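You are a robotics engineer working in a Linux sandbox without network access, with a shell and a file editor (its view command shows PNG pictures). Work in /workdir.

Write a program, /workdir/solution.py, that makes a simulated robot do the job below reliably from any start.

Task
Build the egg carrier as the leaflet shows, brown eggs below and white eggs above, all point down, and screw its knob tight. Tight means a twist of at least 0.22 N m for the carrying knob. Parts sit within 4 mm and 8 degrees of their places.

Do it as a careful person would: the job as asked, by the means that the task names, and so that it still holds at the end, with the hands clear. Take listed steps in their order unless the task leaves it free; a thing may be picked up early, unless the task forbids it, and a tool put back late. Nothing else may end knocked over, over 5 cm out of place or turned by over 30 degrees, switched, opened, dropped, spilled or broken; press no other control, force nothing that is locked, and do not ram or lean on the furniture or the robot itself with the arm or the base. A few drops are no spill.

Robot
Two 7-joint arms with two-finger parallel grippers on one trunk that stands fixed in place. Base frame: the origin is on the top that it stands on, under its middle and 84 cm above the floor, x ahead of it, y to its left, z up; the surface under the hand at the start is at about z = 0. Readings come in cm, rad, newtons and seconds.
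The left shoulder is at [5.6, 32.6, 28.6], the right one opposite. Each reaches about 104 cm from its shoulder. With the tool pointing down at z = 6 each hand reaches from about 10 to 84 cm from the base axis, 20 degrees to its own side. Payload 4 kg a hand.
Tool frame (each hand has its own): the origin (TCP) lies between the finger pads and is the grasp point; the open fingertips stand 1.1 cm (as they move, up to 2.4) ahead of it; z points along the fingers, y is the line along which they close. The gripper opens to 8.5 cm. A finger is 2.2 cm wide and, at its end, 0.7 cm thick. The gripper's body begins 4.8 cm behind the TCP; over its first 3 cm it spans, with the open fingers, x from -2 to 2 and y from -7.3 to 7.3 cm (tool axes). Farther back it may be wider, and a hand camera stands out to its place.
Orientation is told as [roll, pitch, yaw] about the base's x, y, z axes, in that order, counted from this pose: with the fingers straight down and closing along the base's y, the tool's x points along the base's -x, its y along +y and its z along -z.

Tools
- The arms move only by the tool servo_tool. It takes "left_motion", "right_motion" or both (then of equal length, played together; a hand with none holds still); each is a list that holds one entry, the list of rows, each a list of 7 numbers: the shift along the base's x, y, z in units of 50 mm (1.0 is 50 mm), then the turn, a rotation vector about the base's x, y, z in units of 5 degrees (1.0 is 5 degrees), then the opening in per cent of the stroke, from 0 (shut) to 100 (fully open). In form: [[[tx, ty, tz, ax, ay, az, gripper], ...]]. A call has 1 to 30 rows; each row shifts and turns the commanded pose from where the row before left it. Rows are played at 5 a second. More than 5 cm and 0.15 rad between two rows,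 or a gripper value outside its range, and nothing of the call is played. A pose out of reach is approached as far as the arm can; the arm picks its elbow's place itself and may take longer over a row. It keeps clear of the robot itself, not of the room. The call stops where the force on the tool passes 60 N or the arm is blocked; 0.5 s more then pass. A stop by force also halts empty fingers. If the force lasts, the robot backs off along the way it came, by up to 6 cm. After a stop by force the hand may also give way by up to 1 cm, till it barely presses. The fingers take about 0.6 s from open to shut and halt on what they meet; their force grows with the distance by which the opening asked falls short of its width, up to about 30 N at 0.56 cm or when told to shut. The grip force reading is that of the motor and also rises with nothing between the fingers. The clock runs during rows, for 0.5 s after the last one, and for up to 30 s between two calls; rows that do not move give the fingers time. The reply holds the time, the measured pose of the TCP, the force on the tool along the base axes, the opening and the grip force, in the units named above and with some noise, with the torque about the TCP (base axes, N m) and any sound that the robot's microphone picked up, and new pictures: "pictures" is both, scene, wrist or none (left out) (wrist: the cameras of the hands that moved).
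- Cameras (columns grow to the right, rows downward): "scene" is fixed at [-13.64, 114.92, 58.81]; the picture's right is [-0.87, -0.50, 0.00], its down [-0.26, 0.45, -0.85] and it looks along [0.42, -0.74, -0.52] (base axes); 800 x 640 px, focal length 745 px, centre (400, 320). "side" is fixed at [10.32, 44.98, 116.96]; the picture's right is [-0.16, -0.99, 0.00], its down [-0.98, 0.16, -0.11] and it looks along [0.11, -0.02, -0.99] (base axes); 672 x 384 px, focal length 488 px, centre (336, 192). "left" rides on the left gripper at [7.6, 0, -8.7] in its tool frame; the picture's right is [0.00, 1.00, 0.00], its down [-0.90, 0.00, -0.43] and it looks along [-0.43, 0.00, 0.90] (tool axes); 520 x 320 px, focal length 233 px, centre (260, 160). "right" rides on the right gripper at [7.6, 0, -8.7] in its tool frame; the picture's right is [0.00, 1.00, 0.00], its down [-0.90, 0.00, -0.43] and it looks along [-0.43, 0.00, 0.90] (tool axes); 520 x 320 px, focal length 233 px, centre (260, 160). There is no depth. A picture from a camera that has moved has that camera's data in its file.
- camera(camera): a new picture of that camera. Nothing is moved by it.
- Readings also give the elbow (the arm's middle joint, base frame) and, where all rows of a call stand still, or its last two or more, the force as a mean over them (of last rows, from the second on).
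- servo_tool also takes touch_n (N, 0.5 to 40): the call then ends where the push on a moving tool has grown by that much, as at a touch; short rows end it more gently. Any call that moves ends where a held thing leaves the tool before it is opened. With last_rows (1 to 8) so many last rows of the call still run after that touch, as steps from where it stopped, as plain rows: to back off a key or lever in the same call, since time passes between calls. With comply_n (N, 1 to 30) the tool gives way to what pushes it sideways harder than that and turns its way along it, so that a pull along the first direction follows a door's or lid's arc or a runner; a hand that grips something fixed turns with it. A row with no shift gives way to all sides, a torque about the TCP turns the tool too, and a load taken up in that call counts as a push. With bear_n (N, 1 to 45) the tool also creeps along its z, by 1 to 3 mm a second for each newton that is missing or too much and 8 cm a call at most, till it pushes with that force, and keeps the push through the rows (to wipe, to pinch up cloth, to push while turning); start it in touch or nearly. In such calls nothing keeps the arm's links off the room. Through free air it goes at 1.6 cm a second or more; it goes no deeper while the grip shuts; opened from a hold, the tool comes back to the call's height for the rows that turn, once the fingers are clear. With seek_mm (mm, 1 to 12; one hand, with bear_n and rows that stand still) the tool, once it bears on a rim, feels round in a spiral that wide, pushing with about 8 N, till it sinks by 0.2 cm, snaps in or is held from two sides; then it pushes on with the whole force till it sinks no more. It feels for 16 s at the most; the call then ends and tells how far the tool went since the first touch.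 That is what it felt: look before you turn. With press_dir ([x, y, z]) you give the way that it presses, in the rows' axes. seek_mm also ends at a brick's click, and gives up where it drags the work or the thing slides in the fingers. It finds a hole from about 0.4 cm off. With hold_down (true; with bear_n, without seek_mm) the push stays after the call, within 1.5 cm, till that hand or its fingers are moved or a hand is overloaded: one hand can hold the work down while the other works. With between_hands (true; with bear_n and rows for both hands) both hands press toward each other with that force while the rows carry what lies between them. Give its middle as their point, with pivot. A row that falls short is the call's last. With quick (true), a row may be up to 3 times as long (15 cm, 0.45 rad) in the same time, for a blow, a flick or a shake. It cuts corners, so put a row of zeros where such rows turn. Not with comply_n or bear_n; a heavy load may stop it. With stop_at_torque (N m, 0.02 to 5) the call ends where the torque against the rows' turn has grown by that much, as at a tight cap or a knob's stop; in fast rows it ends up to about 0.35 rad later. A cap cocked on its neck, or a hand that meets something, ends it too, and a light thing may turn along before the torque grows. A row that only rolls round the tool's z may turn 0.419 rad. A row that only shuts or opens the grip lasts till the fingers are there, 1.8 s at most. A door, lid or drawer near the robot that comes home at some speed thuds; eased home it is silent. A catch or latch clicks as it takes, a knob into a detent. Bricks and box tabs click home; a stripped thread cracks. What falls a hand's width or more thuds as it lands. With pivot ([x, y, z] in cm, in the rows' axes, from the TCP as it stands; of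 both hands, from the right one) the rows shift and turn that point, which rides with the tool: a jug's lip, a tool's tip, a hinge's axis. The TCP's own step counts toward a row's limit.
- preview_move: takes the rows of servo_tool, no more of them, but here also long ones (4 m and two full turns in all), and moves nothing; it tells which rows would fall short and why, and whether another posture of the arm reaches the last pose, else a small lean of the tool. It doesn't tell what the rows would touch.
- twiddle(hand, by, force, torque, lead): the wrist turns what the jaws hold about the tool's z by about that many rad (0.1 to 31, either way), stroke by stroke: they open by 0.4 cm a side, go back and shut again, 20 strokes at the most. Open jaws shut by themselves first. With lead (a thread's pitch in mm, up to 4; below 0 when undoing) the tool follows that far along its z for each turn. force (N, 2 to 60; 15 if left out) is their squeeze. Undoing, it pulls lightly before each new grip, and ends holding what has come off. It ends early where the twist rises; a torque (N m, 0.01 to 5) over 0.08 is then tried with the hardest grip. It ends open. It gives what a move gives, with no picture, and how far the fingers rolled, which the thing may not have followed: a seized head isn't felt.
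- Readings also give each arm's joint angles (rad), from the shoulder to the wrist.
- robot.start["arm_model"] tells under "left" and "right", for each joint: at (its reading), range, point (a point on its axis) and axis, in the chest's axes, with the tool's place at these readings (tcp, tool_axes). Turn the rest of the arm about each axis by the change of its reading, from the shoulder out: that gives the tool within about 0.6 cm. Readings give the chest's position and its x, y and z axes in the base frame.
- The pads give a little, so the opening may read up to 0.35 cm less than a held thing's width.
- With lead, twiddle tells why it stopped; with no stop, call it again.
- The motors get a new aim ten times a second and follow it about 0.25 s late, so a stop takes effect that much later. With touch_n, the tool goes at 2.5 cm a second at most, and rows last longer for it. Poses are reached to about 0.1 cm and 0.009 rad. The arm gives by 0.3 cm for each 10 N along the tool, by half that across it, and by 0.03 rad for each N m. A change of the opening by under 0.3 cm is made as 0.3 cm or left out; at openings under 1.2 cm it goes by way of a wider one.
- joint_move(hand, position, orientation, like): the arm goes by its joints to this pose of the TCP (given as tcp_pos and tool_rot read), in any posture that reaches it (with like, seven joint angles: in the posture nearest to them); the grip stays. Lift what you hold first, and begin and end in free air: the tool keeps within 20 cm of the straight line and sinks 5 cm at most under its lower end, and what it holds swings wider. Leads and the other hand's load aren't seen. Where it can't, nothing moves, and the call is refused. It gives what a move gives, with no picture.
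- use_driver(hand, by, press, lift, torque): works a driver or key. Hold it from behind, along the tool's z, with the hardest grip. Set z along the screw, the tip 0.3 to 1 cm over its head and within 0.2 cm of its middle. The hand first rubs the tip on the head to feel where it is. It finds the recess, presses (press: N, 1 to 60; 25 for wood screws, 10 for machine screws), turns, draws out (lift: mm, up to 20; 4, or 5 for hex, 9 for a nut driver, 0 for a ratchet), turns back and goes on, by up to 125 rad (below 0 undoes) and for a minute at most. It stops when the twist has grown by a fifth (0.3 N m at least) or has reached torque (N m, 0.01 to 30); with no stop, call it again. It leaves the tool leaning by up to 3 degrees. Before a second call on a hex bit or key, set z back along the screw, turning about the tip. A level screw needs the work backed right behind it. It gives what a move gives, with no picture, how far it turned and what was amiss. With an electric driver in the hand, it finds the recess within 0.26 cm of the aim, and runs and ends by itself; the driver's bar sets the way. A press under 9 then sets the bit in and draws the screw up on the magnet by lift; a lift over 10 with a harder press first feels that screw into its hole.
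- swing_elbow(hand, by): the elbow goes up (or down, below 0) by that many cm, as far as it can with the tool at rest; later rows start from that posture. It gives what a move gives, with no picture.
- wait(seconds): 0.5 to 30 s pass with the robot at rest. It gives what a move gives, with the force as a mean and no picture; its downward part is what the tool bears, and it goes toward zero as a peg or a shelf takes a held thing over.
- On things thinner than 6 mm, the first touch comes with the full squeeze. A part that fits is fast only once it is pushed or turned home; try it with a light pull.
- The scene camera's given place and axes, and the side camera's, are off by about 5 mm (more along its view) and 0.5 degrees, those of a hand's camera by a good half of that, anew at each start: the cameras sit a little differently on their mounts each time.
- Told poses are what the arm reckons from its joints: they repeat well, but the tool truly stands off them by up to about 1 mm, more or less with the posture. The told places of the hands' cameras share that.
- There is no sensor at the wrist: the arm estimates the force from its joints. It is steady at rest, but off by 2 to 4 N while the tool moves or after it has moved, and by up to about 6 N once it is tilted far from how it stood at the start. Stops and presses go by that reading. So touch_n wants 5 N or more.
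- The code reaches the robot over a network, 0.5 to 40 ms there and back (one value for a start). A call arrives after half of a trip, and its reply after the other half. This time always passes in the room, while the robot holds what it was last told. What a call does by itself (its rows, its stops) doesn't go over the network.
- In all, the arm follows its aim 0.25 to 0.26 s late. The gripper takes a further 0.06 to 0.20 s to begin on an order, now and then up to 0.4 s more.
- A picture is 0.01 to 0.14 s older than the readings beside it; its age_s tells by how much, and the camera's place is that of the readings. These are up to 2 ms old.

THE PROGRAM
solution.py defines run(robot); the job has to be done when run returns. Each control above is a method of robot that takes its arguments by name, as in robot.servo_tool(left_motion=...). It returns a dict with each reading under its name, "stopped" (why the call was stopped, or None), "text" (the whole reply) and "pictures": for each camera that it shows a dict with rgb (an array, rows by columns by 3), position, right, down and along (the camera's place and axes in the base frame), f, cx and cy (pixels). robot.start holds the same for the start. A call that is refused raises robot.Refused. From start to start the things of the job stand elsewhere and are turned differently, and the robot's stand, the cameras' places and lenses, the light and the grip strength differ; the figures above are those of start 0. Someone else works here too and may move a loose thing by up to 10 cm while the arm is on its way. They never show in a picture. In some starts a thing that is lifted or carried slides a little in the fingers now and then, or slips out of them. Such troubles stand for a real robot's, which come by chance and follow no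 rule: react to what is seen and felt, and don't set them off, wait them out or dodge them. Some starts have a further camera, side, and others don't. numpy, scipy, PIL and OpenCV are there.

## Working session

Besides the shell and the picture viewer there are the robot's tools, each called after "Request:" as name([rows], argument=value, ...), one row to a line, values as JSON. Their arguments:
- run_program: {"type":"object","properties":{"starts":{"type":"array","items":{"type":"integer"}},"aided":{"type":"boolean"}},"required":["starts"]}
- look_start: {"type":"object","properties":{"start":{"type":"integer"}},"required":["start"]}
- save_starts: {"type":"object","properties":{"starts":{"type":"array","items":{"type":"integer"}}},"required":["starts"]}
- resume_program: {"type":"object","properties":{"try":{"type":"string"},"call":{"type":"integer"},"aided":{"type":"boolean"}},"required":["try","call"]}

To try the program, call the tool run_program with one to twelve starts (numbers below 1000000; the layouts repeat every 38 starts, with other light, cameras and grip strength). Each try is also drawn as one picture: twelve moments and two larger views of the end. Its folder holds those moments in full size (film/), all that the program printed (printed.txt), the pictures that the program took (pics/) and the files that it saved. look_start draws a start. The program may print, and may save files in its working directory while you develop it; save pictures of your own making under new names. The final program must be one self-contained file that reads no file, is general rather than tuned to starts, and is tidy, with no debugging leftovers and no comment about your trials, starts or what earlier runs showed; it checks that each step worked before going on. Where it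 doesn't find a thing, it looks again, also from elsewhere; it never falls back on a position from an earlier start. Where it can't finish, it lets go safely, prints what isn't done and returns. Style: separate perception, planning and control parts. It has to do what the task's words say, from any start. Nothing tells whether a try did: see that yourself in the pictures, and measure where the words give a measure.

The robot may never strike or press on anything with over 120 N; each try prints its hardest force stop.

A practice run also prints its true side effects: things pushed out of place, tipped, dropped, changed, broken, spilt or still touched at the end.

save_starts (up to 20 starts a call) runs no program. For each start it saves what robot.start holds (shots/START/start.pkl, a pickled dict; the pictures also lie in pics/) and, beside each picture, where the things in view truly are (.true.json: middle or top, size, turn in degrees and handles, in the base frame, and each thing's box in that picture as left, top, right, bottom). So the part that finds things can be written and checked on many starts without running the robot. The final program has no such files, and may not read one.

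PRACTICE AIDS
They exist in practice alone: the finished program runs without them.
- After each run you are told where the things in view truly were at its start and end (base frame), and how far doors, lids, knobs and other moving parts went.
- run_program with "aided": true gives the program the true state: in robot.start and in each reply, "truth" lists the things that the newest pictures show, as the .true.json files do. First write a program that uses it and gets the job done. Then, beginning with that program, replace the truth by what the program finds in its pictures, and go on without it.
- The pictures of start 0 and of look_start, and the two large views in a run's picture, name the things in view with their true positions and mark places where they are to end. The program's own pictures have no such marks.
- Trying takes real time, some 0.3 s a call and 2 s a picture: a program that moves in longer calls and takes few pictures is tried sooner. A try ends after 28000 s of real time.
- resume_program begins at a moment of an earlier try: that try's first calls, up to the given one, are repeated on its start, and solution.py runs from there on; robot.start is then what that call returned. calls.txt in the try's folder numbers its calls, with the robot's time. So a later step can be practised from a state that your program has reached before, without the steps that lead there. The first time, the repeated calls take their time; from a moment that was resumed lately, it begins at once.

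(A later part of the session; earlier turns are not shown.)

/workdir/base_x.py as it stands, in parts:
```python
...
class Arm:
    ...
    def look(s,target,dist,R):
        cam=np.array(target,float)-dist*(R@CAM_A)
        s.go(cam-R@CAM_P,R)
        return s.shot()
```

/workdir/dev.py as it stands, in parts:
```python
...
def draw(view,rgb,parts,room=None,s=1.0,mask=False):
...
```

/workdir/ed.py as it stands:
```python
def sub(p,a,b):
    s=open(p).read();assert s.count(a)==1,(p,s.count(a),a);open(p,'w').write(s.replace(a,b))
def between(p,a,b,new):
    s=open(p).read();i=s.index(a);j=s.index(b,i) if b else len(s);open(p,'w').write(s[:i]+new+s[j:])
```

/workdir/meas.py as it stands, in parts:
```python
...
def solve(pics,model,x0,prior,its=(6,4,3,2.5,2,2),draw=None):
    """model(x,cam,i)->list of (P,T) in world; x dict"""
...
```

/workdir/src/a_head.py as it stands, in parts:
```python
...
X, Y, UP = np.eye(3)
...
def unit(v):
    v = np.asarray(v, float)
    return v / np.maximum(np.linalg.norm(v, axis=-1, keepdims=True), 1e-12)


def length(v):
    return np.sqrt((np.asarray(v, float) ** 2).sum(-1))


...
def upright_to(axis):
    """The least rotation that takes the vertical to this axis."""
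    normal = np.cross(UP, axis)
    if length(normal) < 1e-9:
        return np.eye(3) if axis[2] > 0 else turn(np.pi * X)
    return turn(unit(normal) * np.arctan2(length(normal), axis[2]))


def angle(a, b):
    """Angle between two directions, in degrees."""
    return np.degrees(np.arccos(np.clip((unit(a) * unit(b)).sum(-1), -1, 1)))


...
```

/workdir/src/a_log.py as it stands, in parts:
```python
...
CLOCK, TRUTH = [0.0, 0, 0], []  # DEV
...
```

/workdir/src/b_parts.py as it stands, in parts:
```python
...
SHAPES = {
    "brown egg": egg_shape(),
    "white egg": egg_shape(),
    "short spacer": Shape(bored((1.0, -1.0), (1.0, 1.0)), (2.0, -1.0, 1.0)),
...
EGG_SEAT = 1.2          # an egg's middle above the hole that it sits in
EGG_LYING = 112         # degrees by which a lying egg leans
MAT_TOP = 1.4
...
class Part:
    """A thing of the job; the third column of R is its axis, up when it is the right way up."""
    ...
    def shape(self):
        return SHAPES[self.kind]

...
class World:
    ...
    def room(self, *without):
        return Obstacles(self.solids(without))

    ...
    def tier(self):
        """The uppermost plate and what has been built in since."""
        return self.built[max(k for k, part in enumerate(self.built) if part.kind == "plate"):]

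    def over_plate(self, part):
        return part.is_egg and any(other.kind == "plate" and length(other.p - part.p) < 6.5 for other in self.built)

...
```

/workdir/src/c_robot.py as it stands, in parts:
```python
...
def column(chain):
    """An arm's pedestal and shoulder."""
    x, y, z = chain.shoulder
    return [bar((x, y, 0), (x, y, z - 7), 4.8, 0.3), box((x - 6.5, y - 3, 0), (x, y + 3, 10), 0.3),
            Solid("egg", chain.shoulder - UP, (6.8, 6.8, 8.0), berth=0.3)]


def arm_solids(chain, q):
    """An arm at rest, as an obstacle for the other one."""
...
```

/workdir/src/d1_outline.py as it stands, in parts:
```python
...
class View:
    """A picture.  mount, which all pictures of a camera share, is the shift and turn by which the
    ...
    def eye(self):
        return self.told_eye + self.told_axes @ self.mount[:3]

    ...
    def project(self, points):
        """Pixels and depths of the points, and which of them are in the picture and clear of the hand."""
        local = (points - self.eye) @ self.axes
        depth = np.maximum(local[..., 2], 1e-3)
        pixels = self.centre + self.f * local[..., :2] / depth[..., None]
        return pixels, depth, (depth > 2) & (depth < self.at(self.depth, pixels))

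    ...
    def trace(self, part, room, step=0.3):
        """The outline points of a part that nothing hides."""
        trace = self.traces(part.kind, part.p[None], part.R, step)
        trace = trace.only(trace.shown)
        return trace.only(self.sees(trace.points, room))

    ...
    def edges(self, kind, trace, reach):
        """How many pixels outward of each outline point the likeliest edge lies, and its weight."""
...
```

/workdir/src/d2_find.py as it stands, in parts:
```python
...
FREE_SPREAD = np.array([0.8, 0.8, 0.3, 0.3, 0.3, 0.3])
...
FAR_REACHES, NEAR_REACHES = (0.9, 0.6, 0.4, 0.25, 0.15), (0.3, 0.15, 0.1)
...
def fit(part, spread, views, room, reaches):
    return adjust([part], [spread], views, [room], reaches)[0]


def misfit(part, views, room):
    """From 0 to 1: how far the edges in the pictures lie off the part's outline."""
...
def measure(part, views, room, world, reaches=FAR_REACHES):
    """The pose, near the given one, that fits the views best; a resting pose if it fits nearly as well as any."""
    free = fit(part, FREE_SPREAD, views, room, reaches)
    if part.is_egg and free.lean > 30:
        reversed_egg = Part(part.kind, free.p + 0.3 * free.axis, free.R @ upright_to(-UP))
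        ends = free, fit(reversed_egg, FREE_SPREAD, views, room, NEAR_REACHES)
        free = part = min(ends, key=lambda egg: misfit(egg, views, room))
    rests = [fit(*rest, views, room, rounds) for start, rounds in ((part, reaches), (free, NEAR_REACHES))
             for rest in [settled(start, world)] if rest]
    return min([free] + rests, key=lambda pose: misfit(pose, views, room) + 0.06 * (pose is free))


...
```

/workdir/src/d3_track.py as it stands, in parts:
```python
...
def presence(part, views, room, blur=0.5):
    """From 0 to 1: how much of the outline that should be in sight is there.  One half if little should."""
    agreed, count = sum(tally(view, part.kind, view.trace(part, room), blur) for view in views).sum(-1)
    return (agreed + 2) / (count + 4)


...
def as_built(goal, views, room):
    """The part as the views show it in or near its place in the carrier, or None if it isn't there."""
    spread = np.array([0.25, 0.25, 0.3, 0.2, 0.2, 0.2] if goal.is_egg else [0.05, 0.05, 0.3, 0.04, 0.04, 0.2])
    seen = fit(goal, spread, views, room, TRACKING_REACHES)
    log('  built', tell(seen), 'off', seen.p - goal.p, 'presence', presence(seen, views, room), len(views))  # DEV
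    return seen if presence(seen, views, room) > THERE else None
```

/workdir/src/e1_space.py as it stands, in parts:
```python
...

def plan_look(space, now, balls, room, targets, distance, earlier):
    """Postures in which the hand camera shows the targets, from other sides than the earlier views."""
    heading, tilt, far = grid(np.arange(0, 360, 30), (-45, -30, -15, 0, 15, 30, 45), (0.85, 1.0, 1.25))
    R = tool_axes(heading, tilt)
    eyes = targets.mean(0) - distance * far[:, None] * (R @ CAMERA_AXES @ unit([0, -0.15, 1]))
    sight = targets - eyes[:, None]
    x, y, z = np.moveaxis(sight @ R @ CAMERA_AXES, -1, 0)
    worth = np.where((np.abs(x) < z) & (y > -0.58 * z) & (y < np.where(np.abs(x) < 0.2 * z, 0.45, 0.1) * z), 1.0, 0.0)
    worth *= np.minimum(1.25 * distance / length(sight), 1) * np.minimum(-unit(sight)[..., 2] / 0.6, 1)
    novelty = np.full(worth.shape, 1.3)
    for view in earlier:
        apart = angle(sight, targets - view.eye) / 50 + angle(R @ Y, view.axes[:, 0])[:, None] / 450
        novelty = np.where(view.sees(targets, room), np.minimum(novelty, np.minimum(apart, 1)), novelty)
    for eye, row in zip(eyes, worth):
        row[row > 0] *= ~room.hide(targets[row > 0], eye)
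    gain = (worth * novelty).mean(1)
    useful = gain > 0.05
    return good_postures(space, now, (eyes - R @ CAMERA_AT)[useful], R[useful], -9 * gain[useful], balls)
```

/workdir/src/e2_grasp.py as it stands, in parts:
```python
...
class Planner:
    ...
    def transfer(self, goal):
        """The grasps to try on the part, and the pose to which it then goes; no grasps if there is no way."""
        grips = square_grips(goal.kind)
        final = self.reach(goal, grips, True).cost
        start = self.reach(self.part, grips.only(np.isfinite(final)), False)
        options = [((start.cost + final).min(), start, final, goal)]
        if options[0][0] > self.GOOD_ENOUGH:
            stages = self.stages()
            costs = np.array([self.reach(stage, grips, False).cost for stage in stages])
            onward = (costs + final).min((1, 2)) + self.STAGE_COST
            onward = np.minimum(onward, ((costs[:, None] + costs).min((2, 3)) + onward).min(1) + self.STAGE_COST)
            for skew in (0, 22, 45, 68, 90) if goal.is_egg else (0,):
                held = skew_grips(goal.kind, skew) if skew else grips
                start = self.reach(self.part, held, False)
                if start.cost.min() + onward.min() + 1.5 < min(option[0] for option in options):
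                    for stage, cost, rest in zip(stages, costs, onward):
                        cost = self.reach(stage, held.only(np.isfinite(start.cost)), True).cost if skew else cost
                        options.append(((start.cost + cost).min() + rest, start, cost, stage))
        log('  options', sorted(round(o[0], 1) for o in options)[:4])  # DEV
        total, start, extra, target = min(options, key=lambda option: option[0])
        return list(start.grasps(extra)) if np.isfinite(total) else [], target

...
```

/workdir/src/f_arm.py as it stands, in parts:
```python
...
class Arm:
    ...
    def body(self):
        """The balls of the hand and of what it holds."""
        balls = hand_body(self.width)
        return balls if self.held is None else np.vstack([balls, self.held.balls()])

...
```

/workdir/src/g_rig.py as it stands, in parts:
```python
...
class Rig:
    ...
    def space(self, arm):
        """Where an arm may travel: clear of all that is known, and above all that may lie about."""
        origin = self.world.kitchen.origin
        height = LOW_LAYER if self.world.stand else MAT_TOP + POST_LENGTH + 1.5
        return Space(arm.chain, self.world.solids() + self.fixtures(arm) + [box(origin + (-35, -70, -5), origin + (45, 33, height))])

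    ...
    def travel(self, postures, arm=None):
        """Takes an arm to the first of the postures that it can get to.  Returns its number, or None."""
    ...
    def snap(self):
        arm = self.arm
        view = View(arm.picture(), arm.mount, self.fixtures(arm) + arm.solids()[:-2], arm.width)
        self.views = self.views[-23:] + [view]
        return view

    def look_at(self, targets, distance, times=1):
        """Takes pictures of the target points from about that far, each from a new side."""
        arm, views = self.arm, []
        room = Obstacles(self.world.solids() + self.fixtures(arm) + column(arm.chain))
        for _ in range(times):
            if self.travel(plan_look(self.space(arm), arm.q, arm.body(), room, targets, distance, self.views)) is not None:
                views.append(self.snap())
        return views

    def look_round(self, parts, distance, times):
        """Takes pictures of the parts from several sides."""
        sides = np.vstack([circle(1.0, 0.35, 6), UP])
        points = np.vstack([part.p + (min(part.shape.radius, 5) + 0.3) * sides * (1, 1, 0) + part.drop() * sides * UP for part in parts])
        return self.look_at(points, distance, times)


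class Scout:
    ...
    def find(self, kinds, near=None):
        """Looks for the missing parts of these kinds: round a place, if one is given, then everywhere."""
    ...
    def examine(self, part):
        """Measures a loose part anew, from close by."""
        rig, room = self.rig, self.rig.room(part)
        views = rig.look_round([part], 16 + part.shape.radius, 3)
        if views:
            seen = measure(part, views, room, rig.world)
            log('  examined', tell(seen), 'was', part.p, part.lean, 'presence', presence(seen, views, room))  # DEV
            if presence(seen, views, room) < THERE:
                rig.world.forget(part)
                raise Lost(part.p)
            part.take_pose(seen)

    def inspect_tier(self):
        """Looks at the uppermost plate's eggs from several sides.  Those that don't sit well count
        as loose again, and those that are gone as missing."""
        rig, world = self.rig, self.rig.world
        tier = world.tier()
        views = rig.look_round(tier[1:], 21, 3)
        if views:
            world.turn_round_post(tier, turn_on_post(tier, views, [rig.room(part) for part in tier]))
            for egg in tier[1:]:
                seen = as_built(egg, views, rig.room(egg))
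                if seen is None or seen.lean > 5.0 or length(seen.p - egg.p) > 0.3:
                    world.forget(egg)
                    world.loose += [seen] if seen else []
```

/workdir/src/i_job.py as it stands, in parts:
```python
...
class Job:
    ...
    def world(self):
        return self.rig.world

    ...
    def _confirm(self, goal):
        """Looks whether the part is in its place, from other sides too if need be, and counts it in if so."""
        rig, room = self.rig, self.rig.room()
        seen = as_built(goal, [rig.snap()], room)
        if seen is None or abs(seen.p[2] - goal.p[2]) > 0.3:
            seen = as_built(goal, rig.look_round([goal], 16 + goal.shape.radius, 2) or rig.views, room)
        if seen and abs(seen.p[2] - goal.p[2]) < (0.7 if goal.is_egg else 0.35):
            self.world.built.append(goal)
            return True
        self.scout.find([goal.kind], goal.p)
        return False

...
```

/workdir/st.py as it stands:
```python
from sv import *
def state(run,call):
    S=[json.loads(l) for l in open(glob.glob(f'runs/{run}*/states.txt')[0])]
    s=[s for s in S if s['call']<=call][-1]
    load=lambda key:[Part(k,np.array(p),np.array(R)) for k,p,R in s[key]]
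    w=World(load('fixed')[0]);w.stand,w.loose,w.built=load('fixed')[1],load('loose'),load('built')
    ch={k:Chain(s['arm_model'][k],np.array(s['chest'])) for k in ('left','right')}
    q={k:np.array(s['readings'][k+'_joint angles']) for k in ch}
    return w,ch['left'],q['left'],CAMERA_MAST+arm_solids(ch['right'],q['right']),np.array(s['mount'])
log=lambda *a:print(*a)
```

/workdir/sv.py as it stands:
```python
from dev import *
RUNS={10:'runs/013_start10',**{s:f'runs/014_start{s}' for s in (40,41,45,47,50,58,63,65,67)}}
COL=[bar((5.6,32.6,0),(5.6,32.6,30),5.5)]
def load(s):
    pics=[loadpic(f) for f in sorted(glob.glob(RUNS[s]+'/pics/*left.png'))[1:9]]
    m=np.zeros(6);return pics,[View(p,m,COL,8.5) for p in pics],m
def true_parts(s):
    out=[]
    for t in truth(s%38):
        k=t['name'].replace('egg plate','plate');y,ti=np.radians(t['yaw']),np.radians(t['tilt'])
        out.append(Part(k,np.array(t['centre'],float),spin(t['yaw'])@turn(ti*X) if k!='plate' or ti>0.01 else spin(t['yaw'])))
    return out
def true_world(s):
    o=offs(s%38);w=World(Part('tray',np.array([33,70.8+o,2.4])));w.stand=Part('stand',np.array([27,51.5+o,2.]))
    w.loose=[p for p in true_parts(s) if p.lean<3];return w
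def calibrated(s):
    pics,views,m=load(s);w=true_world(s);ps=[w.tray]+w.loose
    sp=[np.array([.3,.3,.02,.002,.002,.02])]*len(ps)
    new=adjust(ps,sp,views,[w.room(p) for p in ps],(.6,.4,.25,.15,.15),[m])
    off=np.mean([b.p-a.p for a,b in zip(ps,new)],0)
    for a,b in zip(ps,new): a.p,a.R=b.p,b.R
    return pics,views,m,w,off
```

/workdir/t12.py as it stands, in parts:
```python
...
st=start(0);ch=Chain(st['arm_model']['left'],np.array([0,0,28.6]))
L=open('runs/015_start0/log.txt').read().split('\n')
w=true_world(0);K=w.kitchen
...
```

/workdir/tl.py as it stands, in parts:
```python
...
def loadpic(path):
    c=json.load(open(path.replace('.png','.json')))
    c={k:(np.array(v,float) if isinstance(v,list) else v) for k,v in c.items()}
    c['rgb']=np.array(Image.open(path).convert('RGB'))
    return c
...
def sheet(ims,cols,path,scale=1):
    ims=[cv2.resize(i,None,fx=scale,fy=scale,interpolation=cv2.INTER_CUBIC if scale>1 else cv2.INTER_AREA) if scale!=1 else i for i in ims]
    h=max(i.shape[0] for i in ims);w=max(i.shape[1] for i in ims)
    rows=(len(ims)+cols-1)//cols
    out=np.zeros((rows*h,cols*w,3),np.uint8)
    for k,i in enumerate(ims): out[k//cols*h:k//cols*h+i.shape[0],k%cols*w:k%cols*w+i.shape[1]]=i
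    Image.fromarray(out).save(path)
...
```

```bash
cd /workdir && cat > t14.py <<'EOF'
from st import *
log=lambda *a:0
w,ch,q,fx,m=state('015',27)
def pic(n,run='015_start0',op=8.5): return View(loadpic(f'runs/{run}/pics/{n:03d}_left.png'),m,fx+column(ch),op)
ns=[int(f[-12:-9]) for f in sorted(glob.glob('runs/015_start0/pics/*_left.png'))]
rows=[]
def resid(part,v,room,tag):
    if not v.project(part.p[None])[2][0]: return
    d=length(part.p-v.eye)
    if d>30: return
    tr=v.trace(part,room,.15)
    if len(tr.points)<50: return
    miss,wt=v.edges(part.kind,tr,3.0);ok=wt>.6
    if ok.sum()<40: return
    rows.append((tag,part.kind,d,tr.normals[ok]@part.axis,miss[ok]/tr.scale[ok],tr.normals[ok],tr.scale[ok].mean(),angle(v.eye-part.p,part.axis)))
for n in ns[1:]:
    W=state('015',max(n-1,27))[0];v=pic(n,op=5.2)
    for e in W.loose:
        if e.is_egg and (e.lean<1 and not W.over_plate(e) or n<366 and e.lean>90): resid(e,v,W.room(e),n)
print(len(rows))
# residual = translation per view-egg + profile bins
B=np.linspace(-1,1,11)
for kind in ('brown egg','white egg'):
  for near in (1,0):
    R=[r for r in rows if r[1]==kind and (r[2]<18)==near];A=[];b=[]
    for k,r in enumerate(R):
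        J=np.zeros((len(r[3]),len(B)+3*len(R)));J[:,:len(B)]=np.maximum(1-np.abs(r[3][:,None]-B)/.2,0);J[:,len(B)+3*k:len(B)+3*k+3]=r[5];A.append(J);b.append(r[4])
    A=np.vstack(A);b=np.hstack(b);wt=np.ones(len(b));P=np.diag(np.r_[np.full(len(B),1/.3**2),np.full(3*len(R),1/.04**2)])
    for _ in range(6):
        x=np.linalg.solve(A.T@(A*wt[:,None])/.05**2+P,A.T@(wt*b)/.05**2);e=b-A@x;wt=1/(1+(e/.03)**2)
    print(kind,near,len(R),'profile',(x[:len(B)]*10).round(2),'n',A[:,:len(B)].sum(0).round().astype(int),'mad',np.median(np.abs(e)).round(3),'scale',np.mean([r[6] for r in R]).round())
EOF
python t14.py
```

```text
105
brown egg 1 3 profile [ 0.    0.    0.   -0.42 -0.35  0.16  0.2   0.4   0.45  0.74  0.  ] n [ 0  0  0 15 22 29 55 35 36  7  0] mad 0.007 scale 28.0
brown egg 0 9 profile [ 0.04 -0.24 -0.38 -0.2  -0.07  0.04  0.14  0.26  0.19  0.08  0.11] n [ 14  13   9  24  89 143 165  87  49  65  17] mad 0.013 scale 13.0
white egg 1 6 profile [ 0.    0.   -0.17 -0.21 -0.07  0.04  0.08  0.06  0.21  0.14  0.24] n [ 0  0 10 27 75 89 85 93 34 26  4] mad 0.007 scale 20.0
white egg 0 87 profile [-0.14  0.47 -0.03 -0.2   0.03  0.1   0.16  0.1   0.09  0.03  0.04] n [   2   41  358  951 1076 1025 1051 1087 1066  480   34] mad 0.012 scale 12.0
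```

```bash
cd /workdir && cat > t15.py <<'EOF'
from st import *
w,ch,q,fx,m=state('015',27)
ns=[int(f[-12:-9]) for f in sorted(glob.glob('runs/015_start0/pics/*_left.png'))]
sel=[n for n in ns if 376<n<397]+[n for n in ns if 461<n<471]+[253]
print(sel);sheet([loadpic(f'runs/015_start0/pics/{n:03d}_left.png')['rgb'] for n in sel],3,'view/a.png')
EOF
python t15.py
```

```text
[381, 386, 389, 394, 470, 253]Traceback (most recent call last):
  File "/workdir/t15.py", line 5, in <module>
    print(sel);sheet([loadpic(f'runs/015_start0/pics/{n:03d}_left.png')['rgb'] for n in sel],3,'view/a.png')
                      ~~~~~~~^^^^^^^^^^^^^^^^^^^^^^^^^^^^^^^^^^^^^^^^^^
  File "/workdir/tl.py", line 5, in loadpic
    c=json.load(open(path.replace('.png','.json')))
                ~~~~^^^^^^^^^^^^^^^^^^^^^^^^^^^^^^
FileNotFoundError: [Errno 2] No such file or directory: 'runs/015_start0/pics/253_left.json'
```

View /workdir/view/a.png

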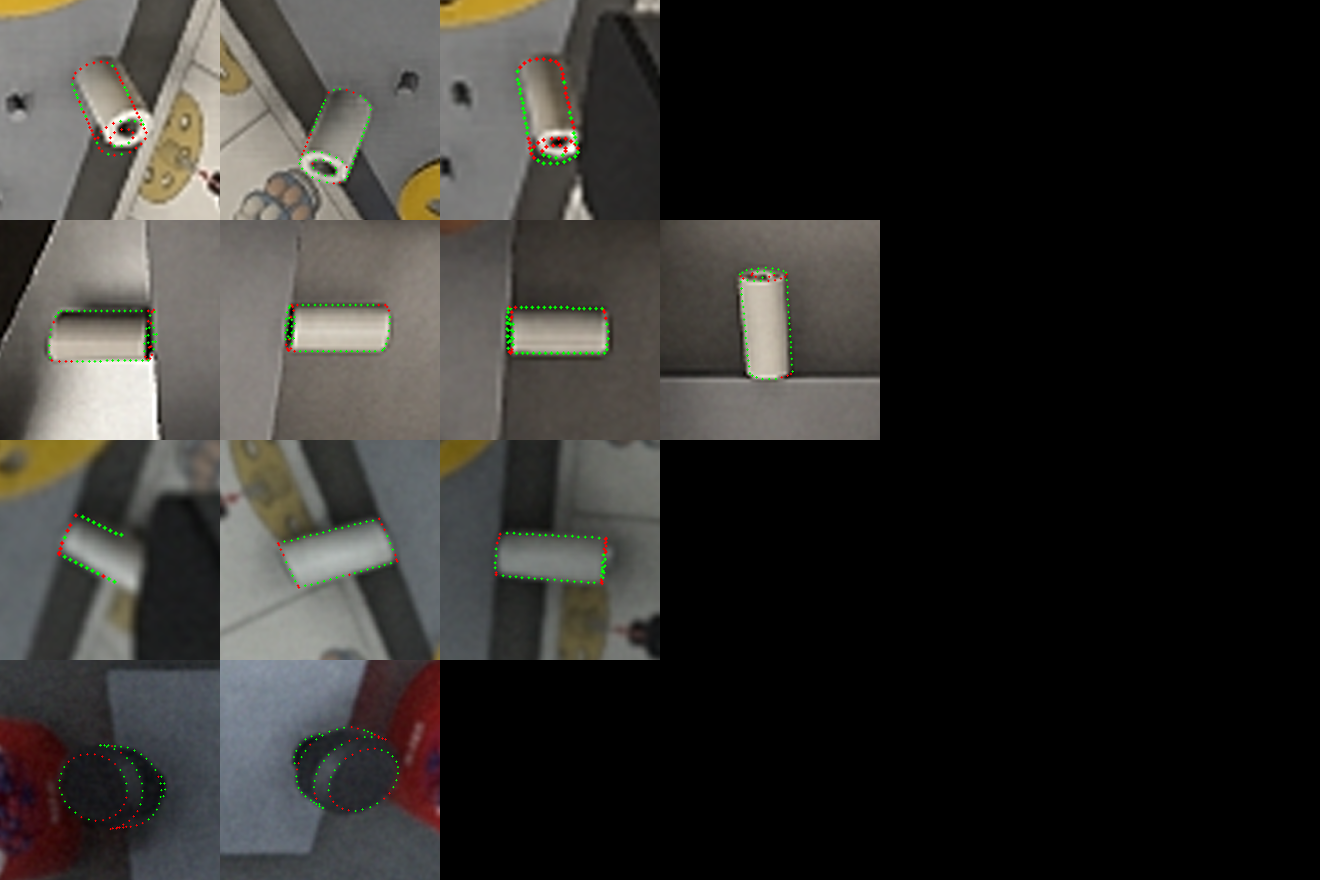

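```bash
cd /workdir && ls runs/015_start0/pics/*_left.png | wc -l; ls runs/015_start0/pics/*_left.png | sed 's/.*\///; s/_left.png//' | tr '\n' ' '; echo; grep camera runs/015_start0/calls.txt | awk '{print $1}' | tr '\n' ' '; echo; sed -n 38,48p runs/015_start0/calls.txt; grep -c refused runs/015_start0/log.txt
```

```text
156
000 009 012 015 019 022 024 028 030 033 036 040 045 049 062 065 080 083 085 094 098 105 109 116 121 133 136 153 155 158 166 170 186 188 191 203 206 220 223 225 235 238 254 256 259 261 264 273 278 283 286 289 295 297 302 305 309 313 316 321 327 331 334 339 344 347 350 357 359 361 363 366 371 375 381 386 389 394 399 402 405 407 409 412 418 426 429 432 435 438 444 470 472 475 478 480 482 484 487 493 499 502 505 507 510 516 521 525 528 530 533 537 540 546 549 554 557 562 566 569 573 577 580 586 591 595 598 601 606 609 615 621 623 625 627 630 636 641 646 649 652 655 658 662 666 670 676 679 686 690 695 699 702 708 713 716 
7 9 11 14 16 18 21 23 25 27 30 34 37 45 48 60 62 64 72 75 81 85 91 96 106 109 124 126 128 136 139 154 156 158 169 172 185 187 189 198 201 216 218 220 222 225 233 237 242 245 248 253 255 260 263 266 270 273 278 284 287 290 295 300 303 306 312 314 316 318 321 326 329 335 340 343 348 353 355 358 360 362 365 371 378 381 384 387 390 396 412 414 417 419 421 423 425 428 434 440 443 445 447 450 456 461 465 468 470 473 476 479 485 488 493 496 501 505 508 511 515 518 524 529 533 536 539 543 546 552 558 560 562 564 567 573 578 582 585 588 591 594 598 602 606 611 614 621 625 630 634 637 643 647 650 
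38 141.3 s joint_move
39 142.6 s joint_move
40 144.8 s joint_move
41 146.9 s joint_move
42 148.1 s servo_tool
43 158.1 s joint_move
44 160.1 s joint_move
45 160.1 s camera
46 161.4 s servo_tool
47 165.7 s servo_tool
48 165.7 s camera
13
```

```bash
cd /workdir && python - <<'EOF'
from ed import *
sub('src/g_rig.py','''        self.views = self.views[-23:] + [view]
''','''        self.views = self.views[-23:] + [view]
        print(json.dumps(dict(n=CLOCK[2], call=CLOCK[1], q=arm.q.tolist(), p=arm.p.tolist(), R=arm.R.tolist(), width=arm.width, held=arm.held and (arm.held.kind, arm.held.p.tolist(), arm.held.R.tolist()), truth=[(t['name'], t['centre'], t['tilt'], t['yaw']) for t in TRUTH])), file=open('snaps.txt', 'a'))  # DEV
''')
EOF
cat >> st.py <<'EOF'
def picfile(run,n): return sorted(glob.glob(glob.glob(f'runs/{run}*')[0]+'/pics/*_left.png'))[n]
def snapinfo(run,n):
    f=glob.glob(f'runs/{run}*')[0]+'/snaps.txt'
    return [s for s in map(json.loads,open(f)) if s['n']==n][0] if os.path.exists(f) else None
def view(run,n,width=5.2):
    s=snapinfo(run,n);w,ch,q,fx,m=state(run,max(s['call'],first(run)) if s else 99)
    return View(loadpic(picfile(run,n)),m,fx+(arm_solids(ch,np.array(s['q']))[:-2] if s else column(ch)),s['width'] if s else width)
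def first(run): return json.loads(open(glob.glob(f'runs/{run}*/states.txt')[0]).readline())['call']
def crop(run,n,v,parts,room,half=60,s=3):
    im=draw(v,loadpic(picfile(run,n))['rgb'],parts,room,s);u,y=(v.project(np.mean([p.p for p in parts],0)[None])[0][0]*s).astype(int)
    im=np.pad(im,((half*s,)*2,(half*s,)*2,(0,0)));return im[max(y,0):max(y,0)+2*half*s,max(u,0):max(u,0)+2*half*s]
EOF
grep -E "^\[(384|470) " runs/015_start0/log.txt | cut -c1-60 | head -3
cat > t15.py <<'EOF'
from st import *
w=state('015',384)[0]
e=Part('brown egg',np.array([40.95,14.94,3.74]),np.eye(3))
S=state('015',384);egg=[p for p in S[0].loose if p.kind=='brown egg'][0];print(egg.p,egg.axis)
V=[view('015',n) for n in (85,86,87)];room=w.room(egg)
a=fit(egg,FREE_SPREAD,V,room,FAR_REACHES)
ims=[crop('015',n,v,[a],room,40,4) for n,v in zip((85,86,87),V)]
for name,s in (('same',a),('rev',Part(a.kind,a.p+.3*a.axis,a.R@upright_to(-UP))),('rev0',Part(a.kind,a.p,a.R@upright_to(-UP)))):
    b=fit(s,FREE_SPREAD,V,room,NEAR_REACHES);print(name,b.p,b.lean,b.axis,misfit(b,V,room),presence(b,V,room))
ims+=[crop('015',n,v,[b],room,40,4) for n,v in zip((85,86,87),V)]
w=state('015',470)[0];ns=(106,107,108)
ims+=[crop('015',n,view('015',n),[w.tier()[0]],w.room(w.tier()[0]),106,1) for n in ns]
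sheet(ims[:6]+[cv2.resize(i,(320,320)) for i in ims[6:]],3,'view/a.png')
for n in ns: v=view('015',n);print(n,v.eye,angle(v.eye-w.tier()[0].p,UP))
EOF
python t15.py
```

```text
[384 p87 t921 c95]   examined brown egg [42.12 16.02  3.52] 
[384 p87 t921 c99]   options [np.float64(20.9), np.float64(2
[384 p87 t921 c99]   take brown egg [42.12 16.02  3.52] lean
[40.95 14.94  3.74] [-0.46 -0.8  -0.37]
same [42.21 16.11  3.38] 74.66781708126419 [-0.38 -0.89  0.26] 0.28704825015149016 0.8849149264533119
rev [42.04 15.69  3.49] 101.32693472614744 [ 0.38  0.91 -0.2 ] 0.5511146736713535 0.7193771194027482
rev0 [42.09 15.8   3.52] 101.24141033851602 [ 0.36  0.91 -0.19] 0.5357256244778718 0.7746033322282642
106 [31.23 40.68 23.12] 33.51586551068433
107 [33.53 55.12 32.67] 15.657011011263403
108 [14.8  58.37 29.8 ] 30.09173209886855
```

View /workdir/view/a.png

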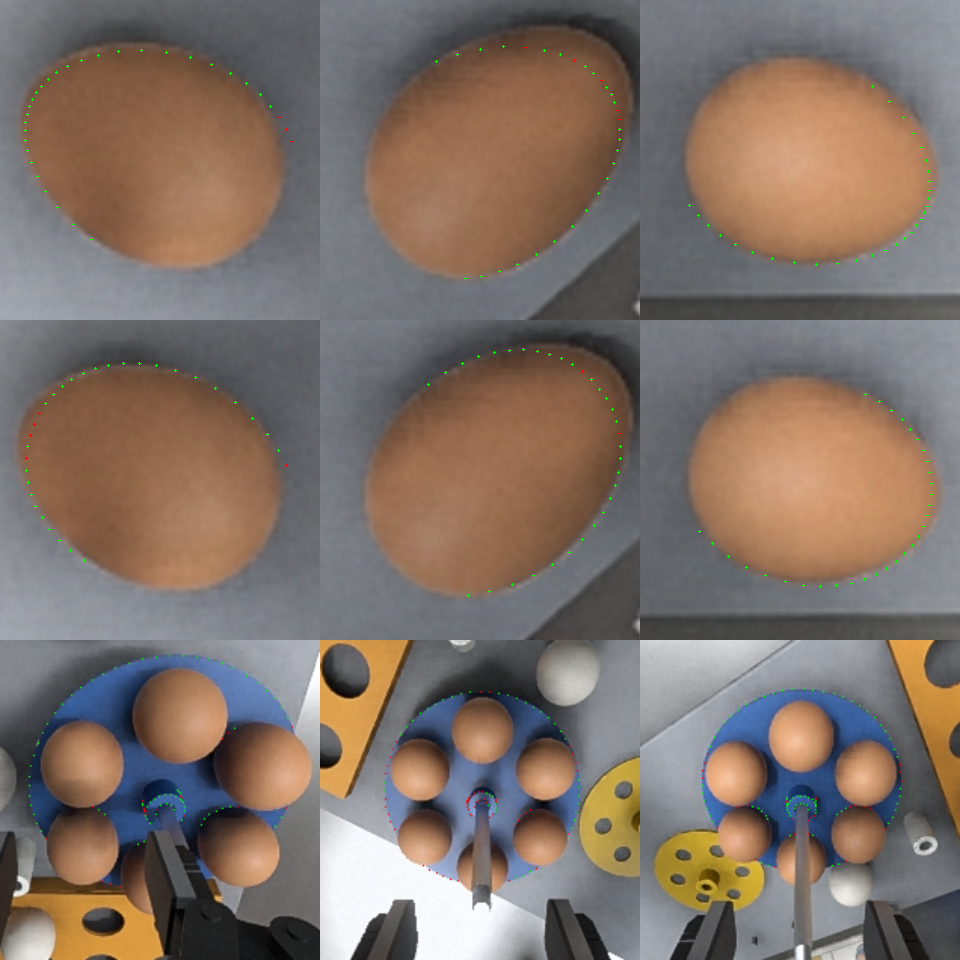

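```bash
cd /workdir && cat > t15.py <<'EOF'
from st import *
w=state('015',384)[0]
egg=[p for p in w.loose if p.kind=='brown egg'][0];room=w.room(egg)
V=[view('015',n) for n in (85,86,87)]
for p0,ax in (((40.95,14.94,3.74),egg.axis),((40.95,14.94,3.74),egg.axis*[-1,-1,1])):
    e=Part('brown egg',np.array(p0),upright_to(ax))
    a=fit(e,FREE_SPREAD,V,room,FAR_REACHES);print('free',a.p,a.lean,a.axis,misfit(a,V,room),presence(a,V,room))
    for name,s in (('same',a),('rev',Part(a.kind,a.p+.3*a.axis,a.R@upright_to(-UP))),('rev0',Part(a.kind,a.p,a.R@upright_to(-UP)))):
        b=fit(s,FREE_SPREAD,V,room,NEAR_REACHES);print('  ',name,b.p,b.lean,b.axis,misfit(b,V,room),presence(b,V,room))
        b=fit(s,FREE_SPREAD,V,room,FAR_REACHES);print('  ',name,b.p,b.lean,b.axis,misfit(b,V,room),presence(b,V,room))
    m=measure(e,V,room,w);print('measure',m.p,m.lean,m.axis)
EOF
python t15.py
```

```text
free [42.16 15.88  3.44] 102.62681384615409 [-0.27 -0.94 -0.22] 0.6532272362968314 0.6621280517548827
   same [42.24 16.12  3.34] 73.04955055384636 [-0.37 -0.88  0.29] 0.27295990601053133 0.8904894244964142
   same [42.24 16.14  3.35] 73.44676336678526 [-0.37 -0.88  0.28] 0.26061412738843615 0.8913174509059982
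   rev [42.13 15.71  3.36] 82.47499979195676 [0.2  0.97 0.13] 0.6300927062793367 0.6360810975002664
   rev [42.23 16.01  3.24] 110.68921959093224 [ 0.39  0.85 -0.35] 0.5841148982607567 0.7899377017679589
   rev0 [42.13 15.84  3.41] 81.37976660649026 [0.25 0.96 0.15] 0.6202918791566661 0.6598950377502634
   rev0 [42.22 16.01  3.27] 111.93149429127254 [ 0.38  0.84 -0.37] 0.5858452955474243 0.8018146602679074
measure [42.11 15.83  3.49] 83.50506037113769 [0.23 0.97 0.11]
free [42.13 15.92  3.48] 121.22689684808196 [ 0.42  0.74 -0.52] 0.5618035902901928 0.735914551613926
   same [42.15 15.96  3.43] 119.29526533341763 [ 0.41  0.77 -0.49] 0.5664610276474641 0.7620800714642336
   same [42.16 16.    3.38] 117.5504748120836 [ 0.37  0.81 -0.46] 0.5703821526952997 0.7905303493396276
   rev [42.24 16.14  3.35] 73.18797789126718 [-0.37 -0.88  0.29] 0.2571746870752427 0.8919074967314602
   rev [42.24 16.14  3.34] 73.35125581153348 [-0.37 -0.88  0.29] 0.2552660633146616 0.8920907483351675
   rev0 [42.24 16.14  3.35] 73.21866618695606 [-0.38 -0.88  0.29] 0.2565957583076127 0.8918536538757549
   rev0 [42.24 16.14  3.35] 73.28120625519479 [-0.37 -0.88  0.29] 0.2575141801812173 0.8920120593381916
measure [42.23 16.14  3.37] 73.14576793552838 [-0.37 -0.88  0.29]
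```

```bash
cd /workdir && python - <<'EOF'
from ed import *
between('src/d2_find.py','        reversed_egg = Part(','    rests = [fit(*rest','''        ends = free, Part(part.kind, free.p, free.R @ upright_to(-UP))
        free = part = min((fit(egg, FREE_SPREAD, views, room, reaches) for egg in ends), key=lambda egg: misfit(egg, views, room))
''')
sub('src/b_parts.py','EGG_LYING = 112 ','EGG_LYING = 80  ')
sub('src/e1_space.py','def plan_look(space, now, balls, room, targets, distance, earlier):','def plan_look(space, now, balls, room, targets, distance, steepest, earlier):')
sub('src/e1_space.py','''shows the targets, from other sides than the earlier views."""''','''shows the targets, from other sides than the earlier views
    and, if it can be, looking down no more steeply than given, in degrees."""''')
sub('src/e1_space.py','''    worth *= np.minimum(1.25 * distance / length(sight), 1) * np.minimum(-unit(sight)[..., 2] / 0.6, 1)
''','''    slope = 90 - angle(sight, -UP)
    worth *= np.minimum(1.25 * distance / length(sight), 1) * np.clip(np.minimum(slope / 36, 1 + (steepest - slope) / 45), 0, 1)
''')
sub('src/g_rig.py','def look_at(self, targets, distance, times=1):','def look_at(self, targets, distance, times=1, steepest=90):')
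sub('src/g_rig.py','''            if self.travel(plan_look(self.space(arm), arm.q, arm.body(), room, targets, distance, self.views)) is not None:
''','''            postures = plan_look(self.space(arm), arm.q, arm.body(), room, targets, distance, steepest, self.views)
            if self.travel(postures) is not None:
''')
sub('src/g_rig.py','def look_round(self, parts, distance, times):','def look_round(self, parts, distance, times, steepest=60):')
sub('src/g_rig.py','return self.look_at(points, distance, times)','return self.look_at(points, distance, times, steepest)')
sub('src/g_rig.py','views = rig.look_round(tier[1:], 21, 3)','views = rig.look_round(tier[1:], 21, 4, steepest=40)')
sub('src/g_rig.py','seen.lean > 5.0 or','seen.lean > 7.0 or')
sub('src/g_rig.py',"'presence', presence(seen, views, room))  # DEV","'presence', presence(seen, views, room), 'misfit', misfit(seen, views, room))  # DEV")
between('src/i_job.py','        seen = as_built(goal, [rig.snap()], room)','        self.scout.find([goal.kind], goal.p)','''        for look in (lambda: [rig.snap()], lambda: rig.look_round([goal], 16 + goal.shape.radius, 2) or rig.views):
            seen = as_built(goal, look(), room)
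            if seen and abs(seen.p[2] - goal.p[2]) < (0.7 if goal.is_egg else 0.33):
                self.world.built.append(goal)
                return True
''')
sub('src/e2_grasp.py',"sorted(round(o[0], 1) for o in options)[:4]","np.array(sorted(o[0] for o in options)[:4])")
EOF
./mk.sh src/*.py
```

```text
(no output)
```

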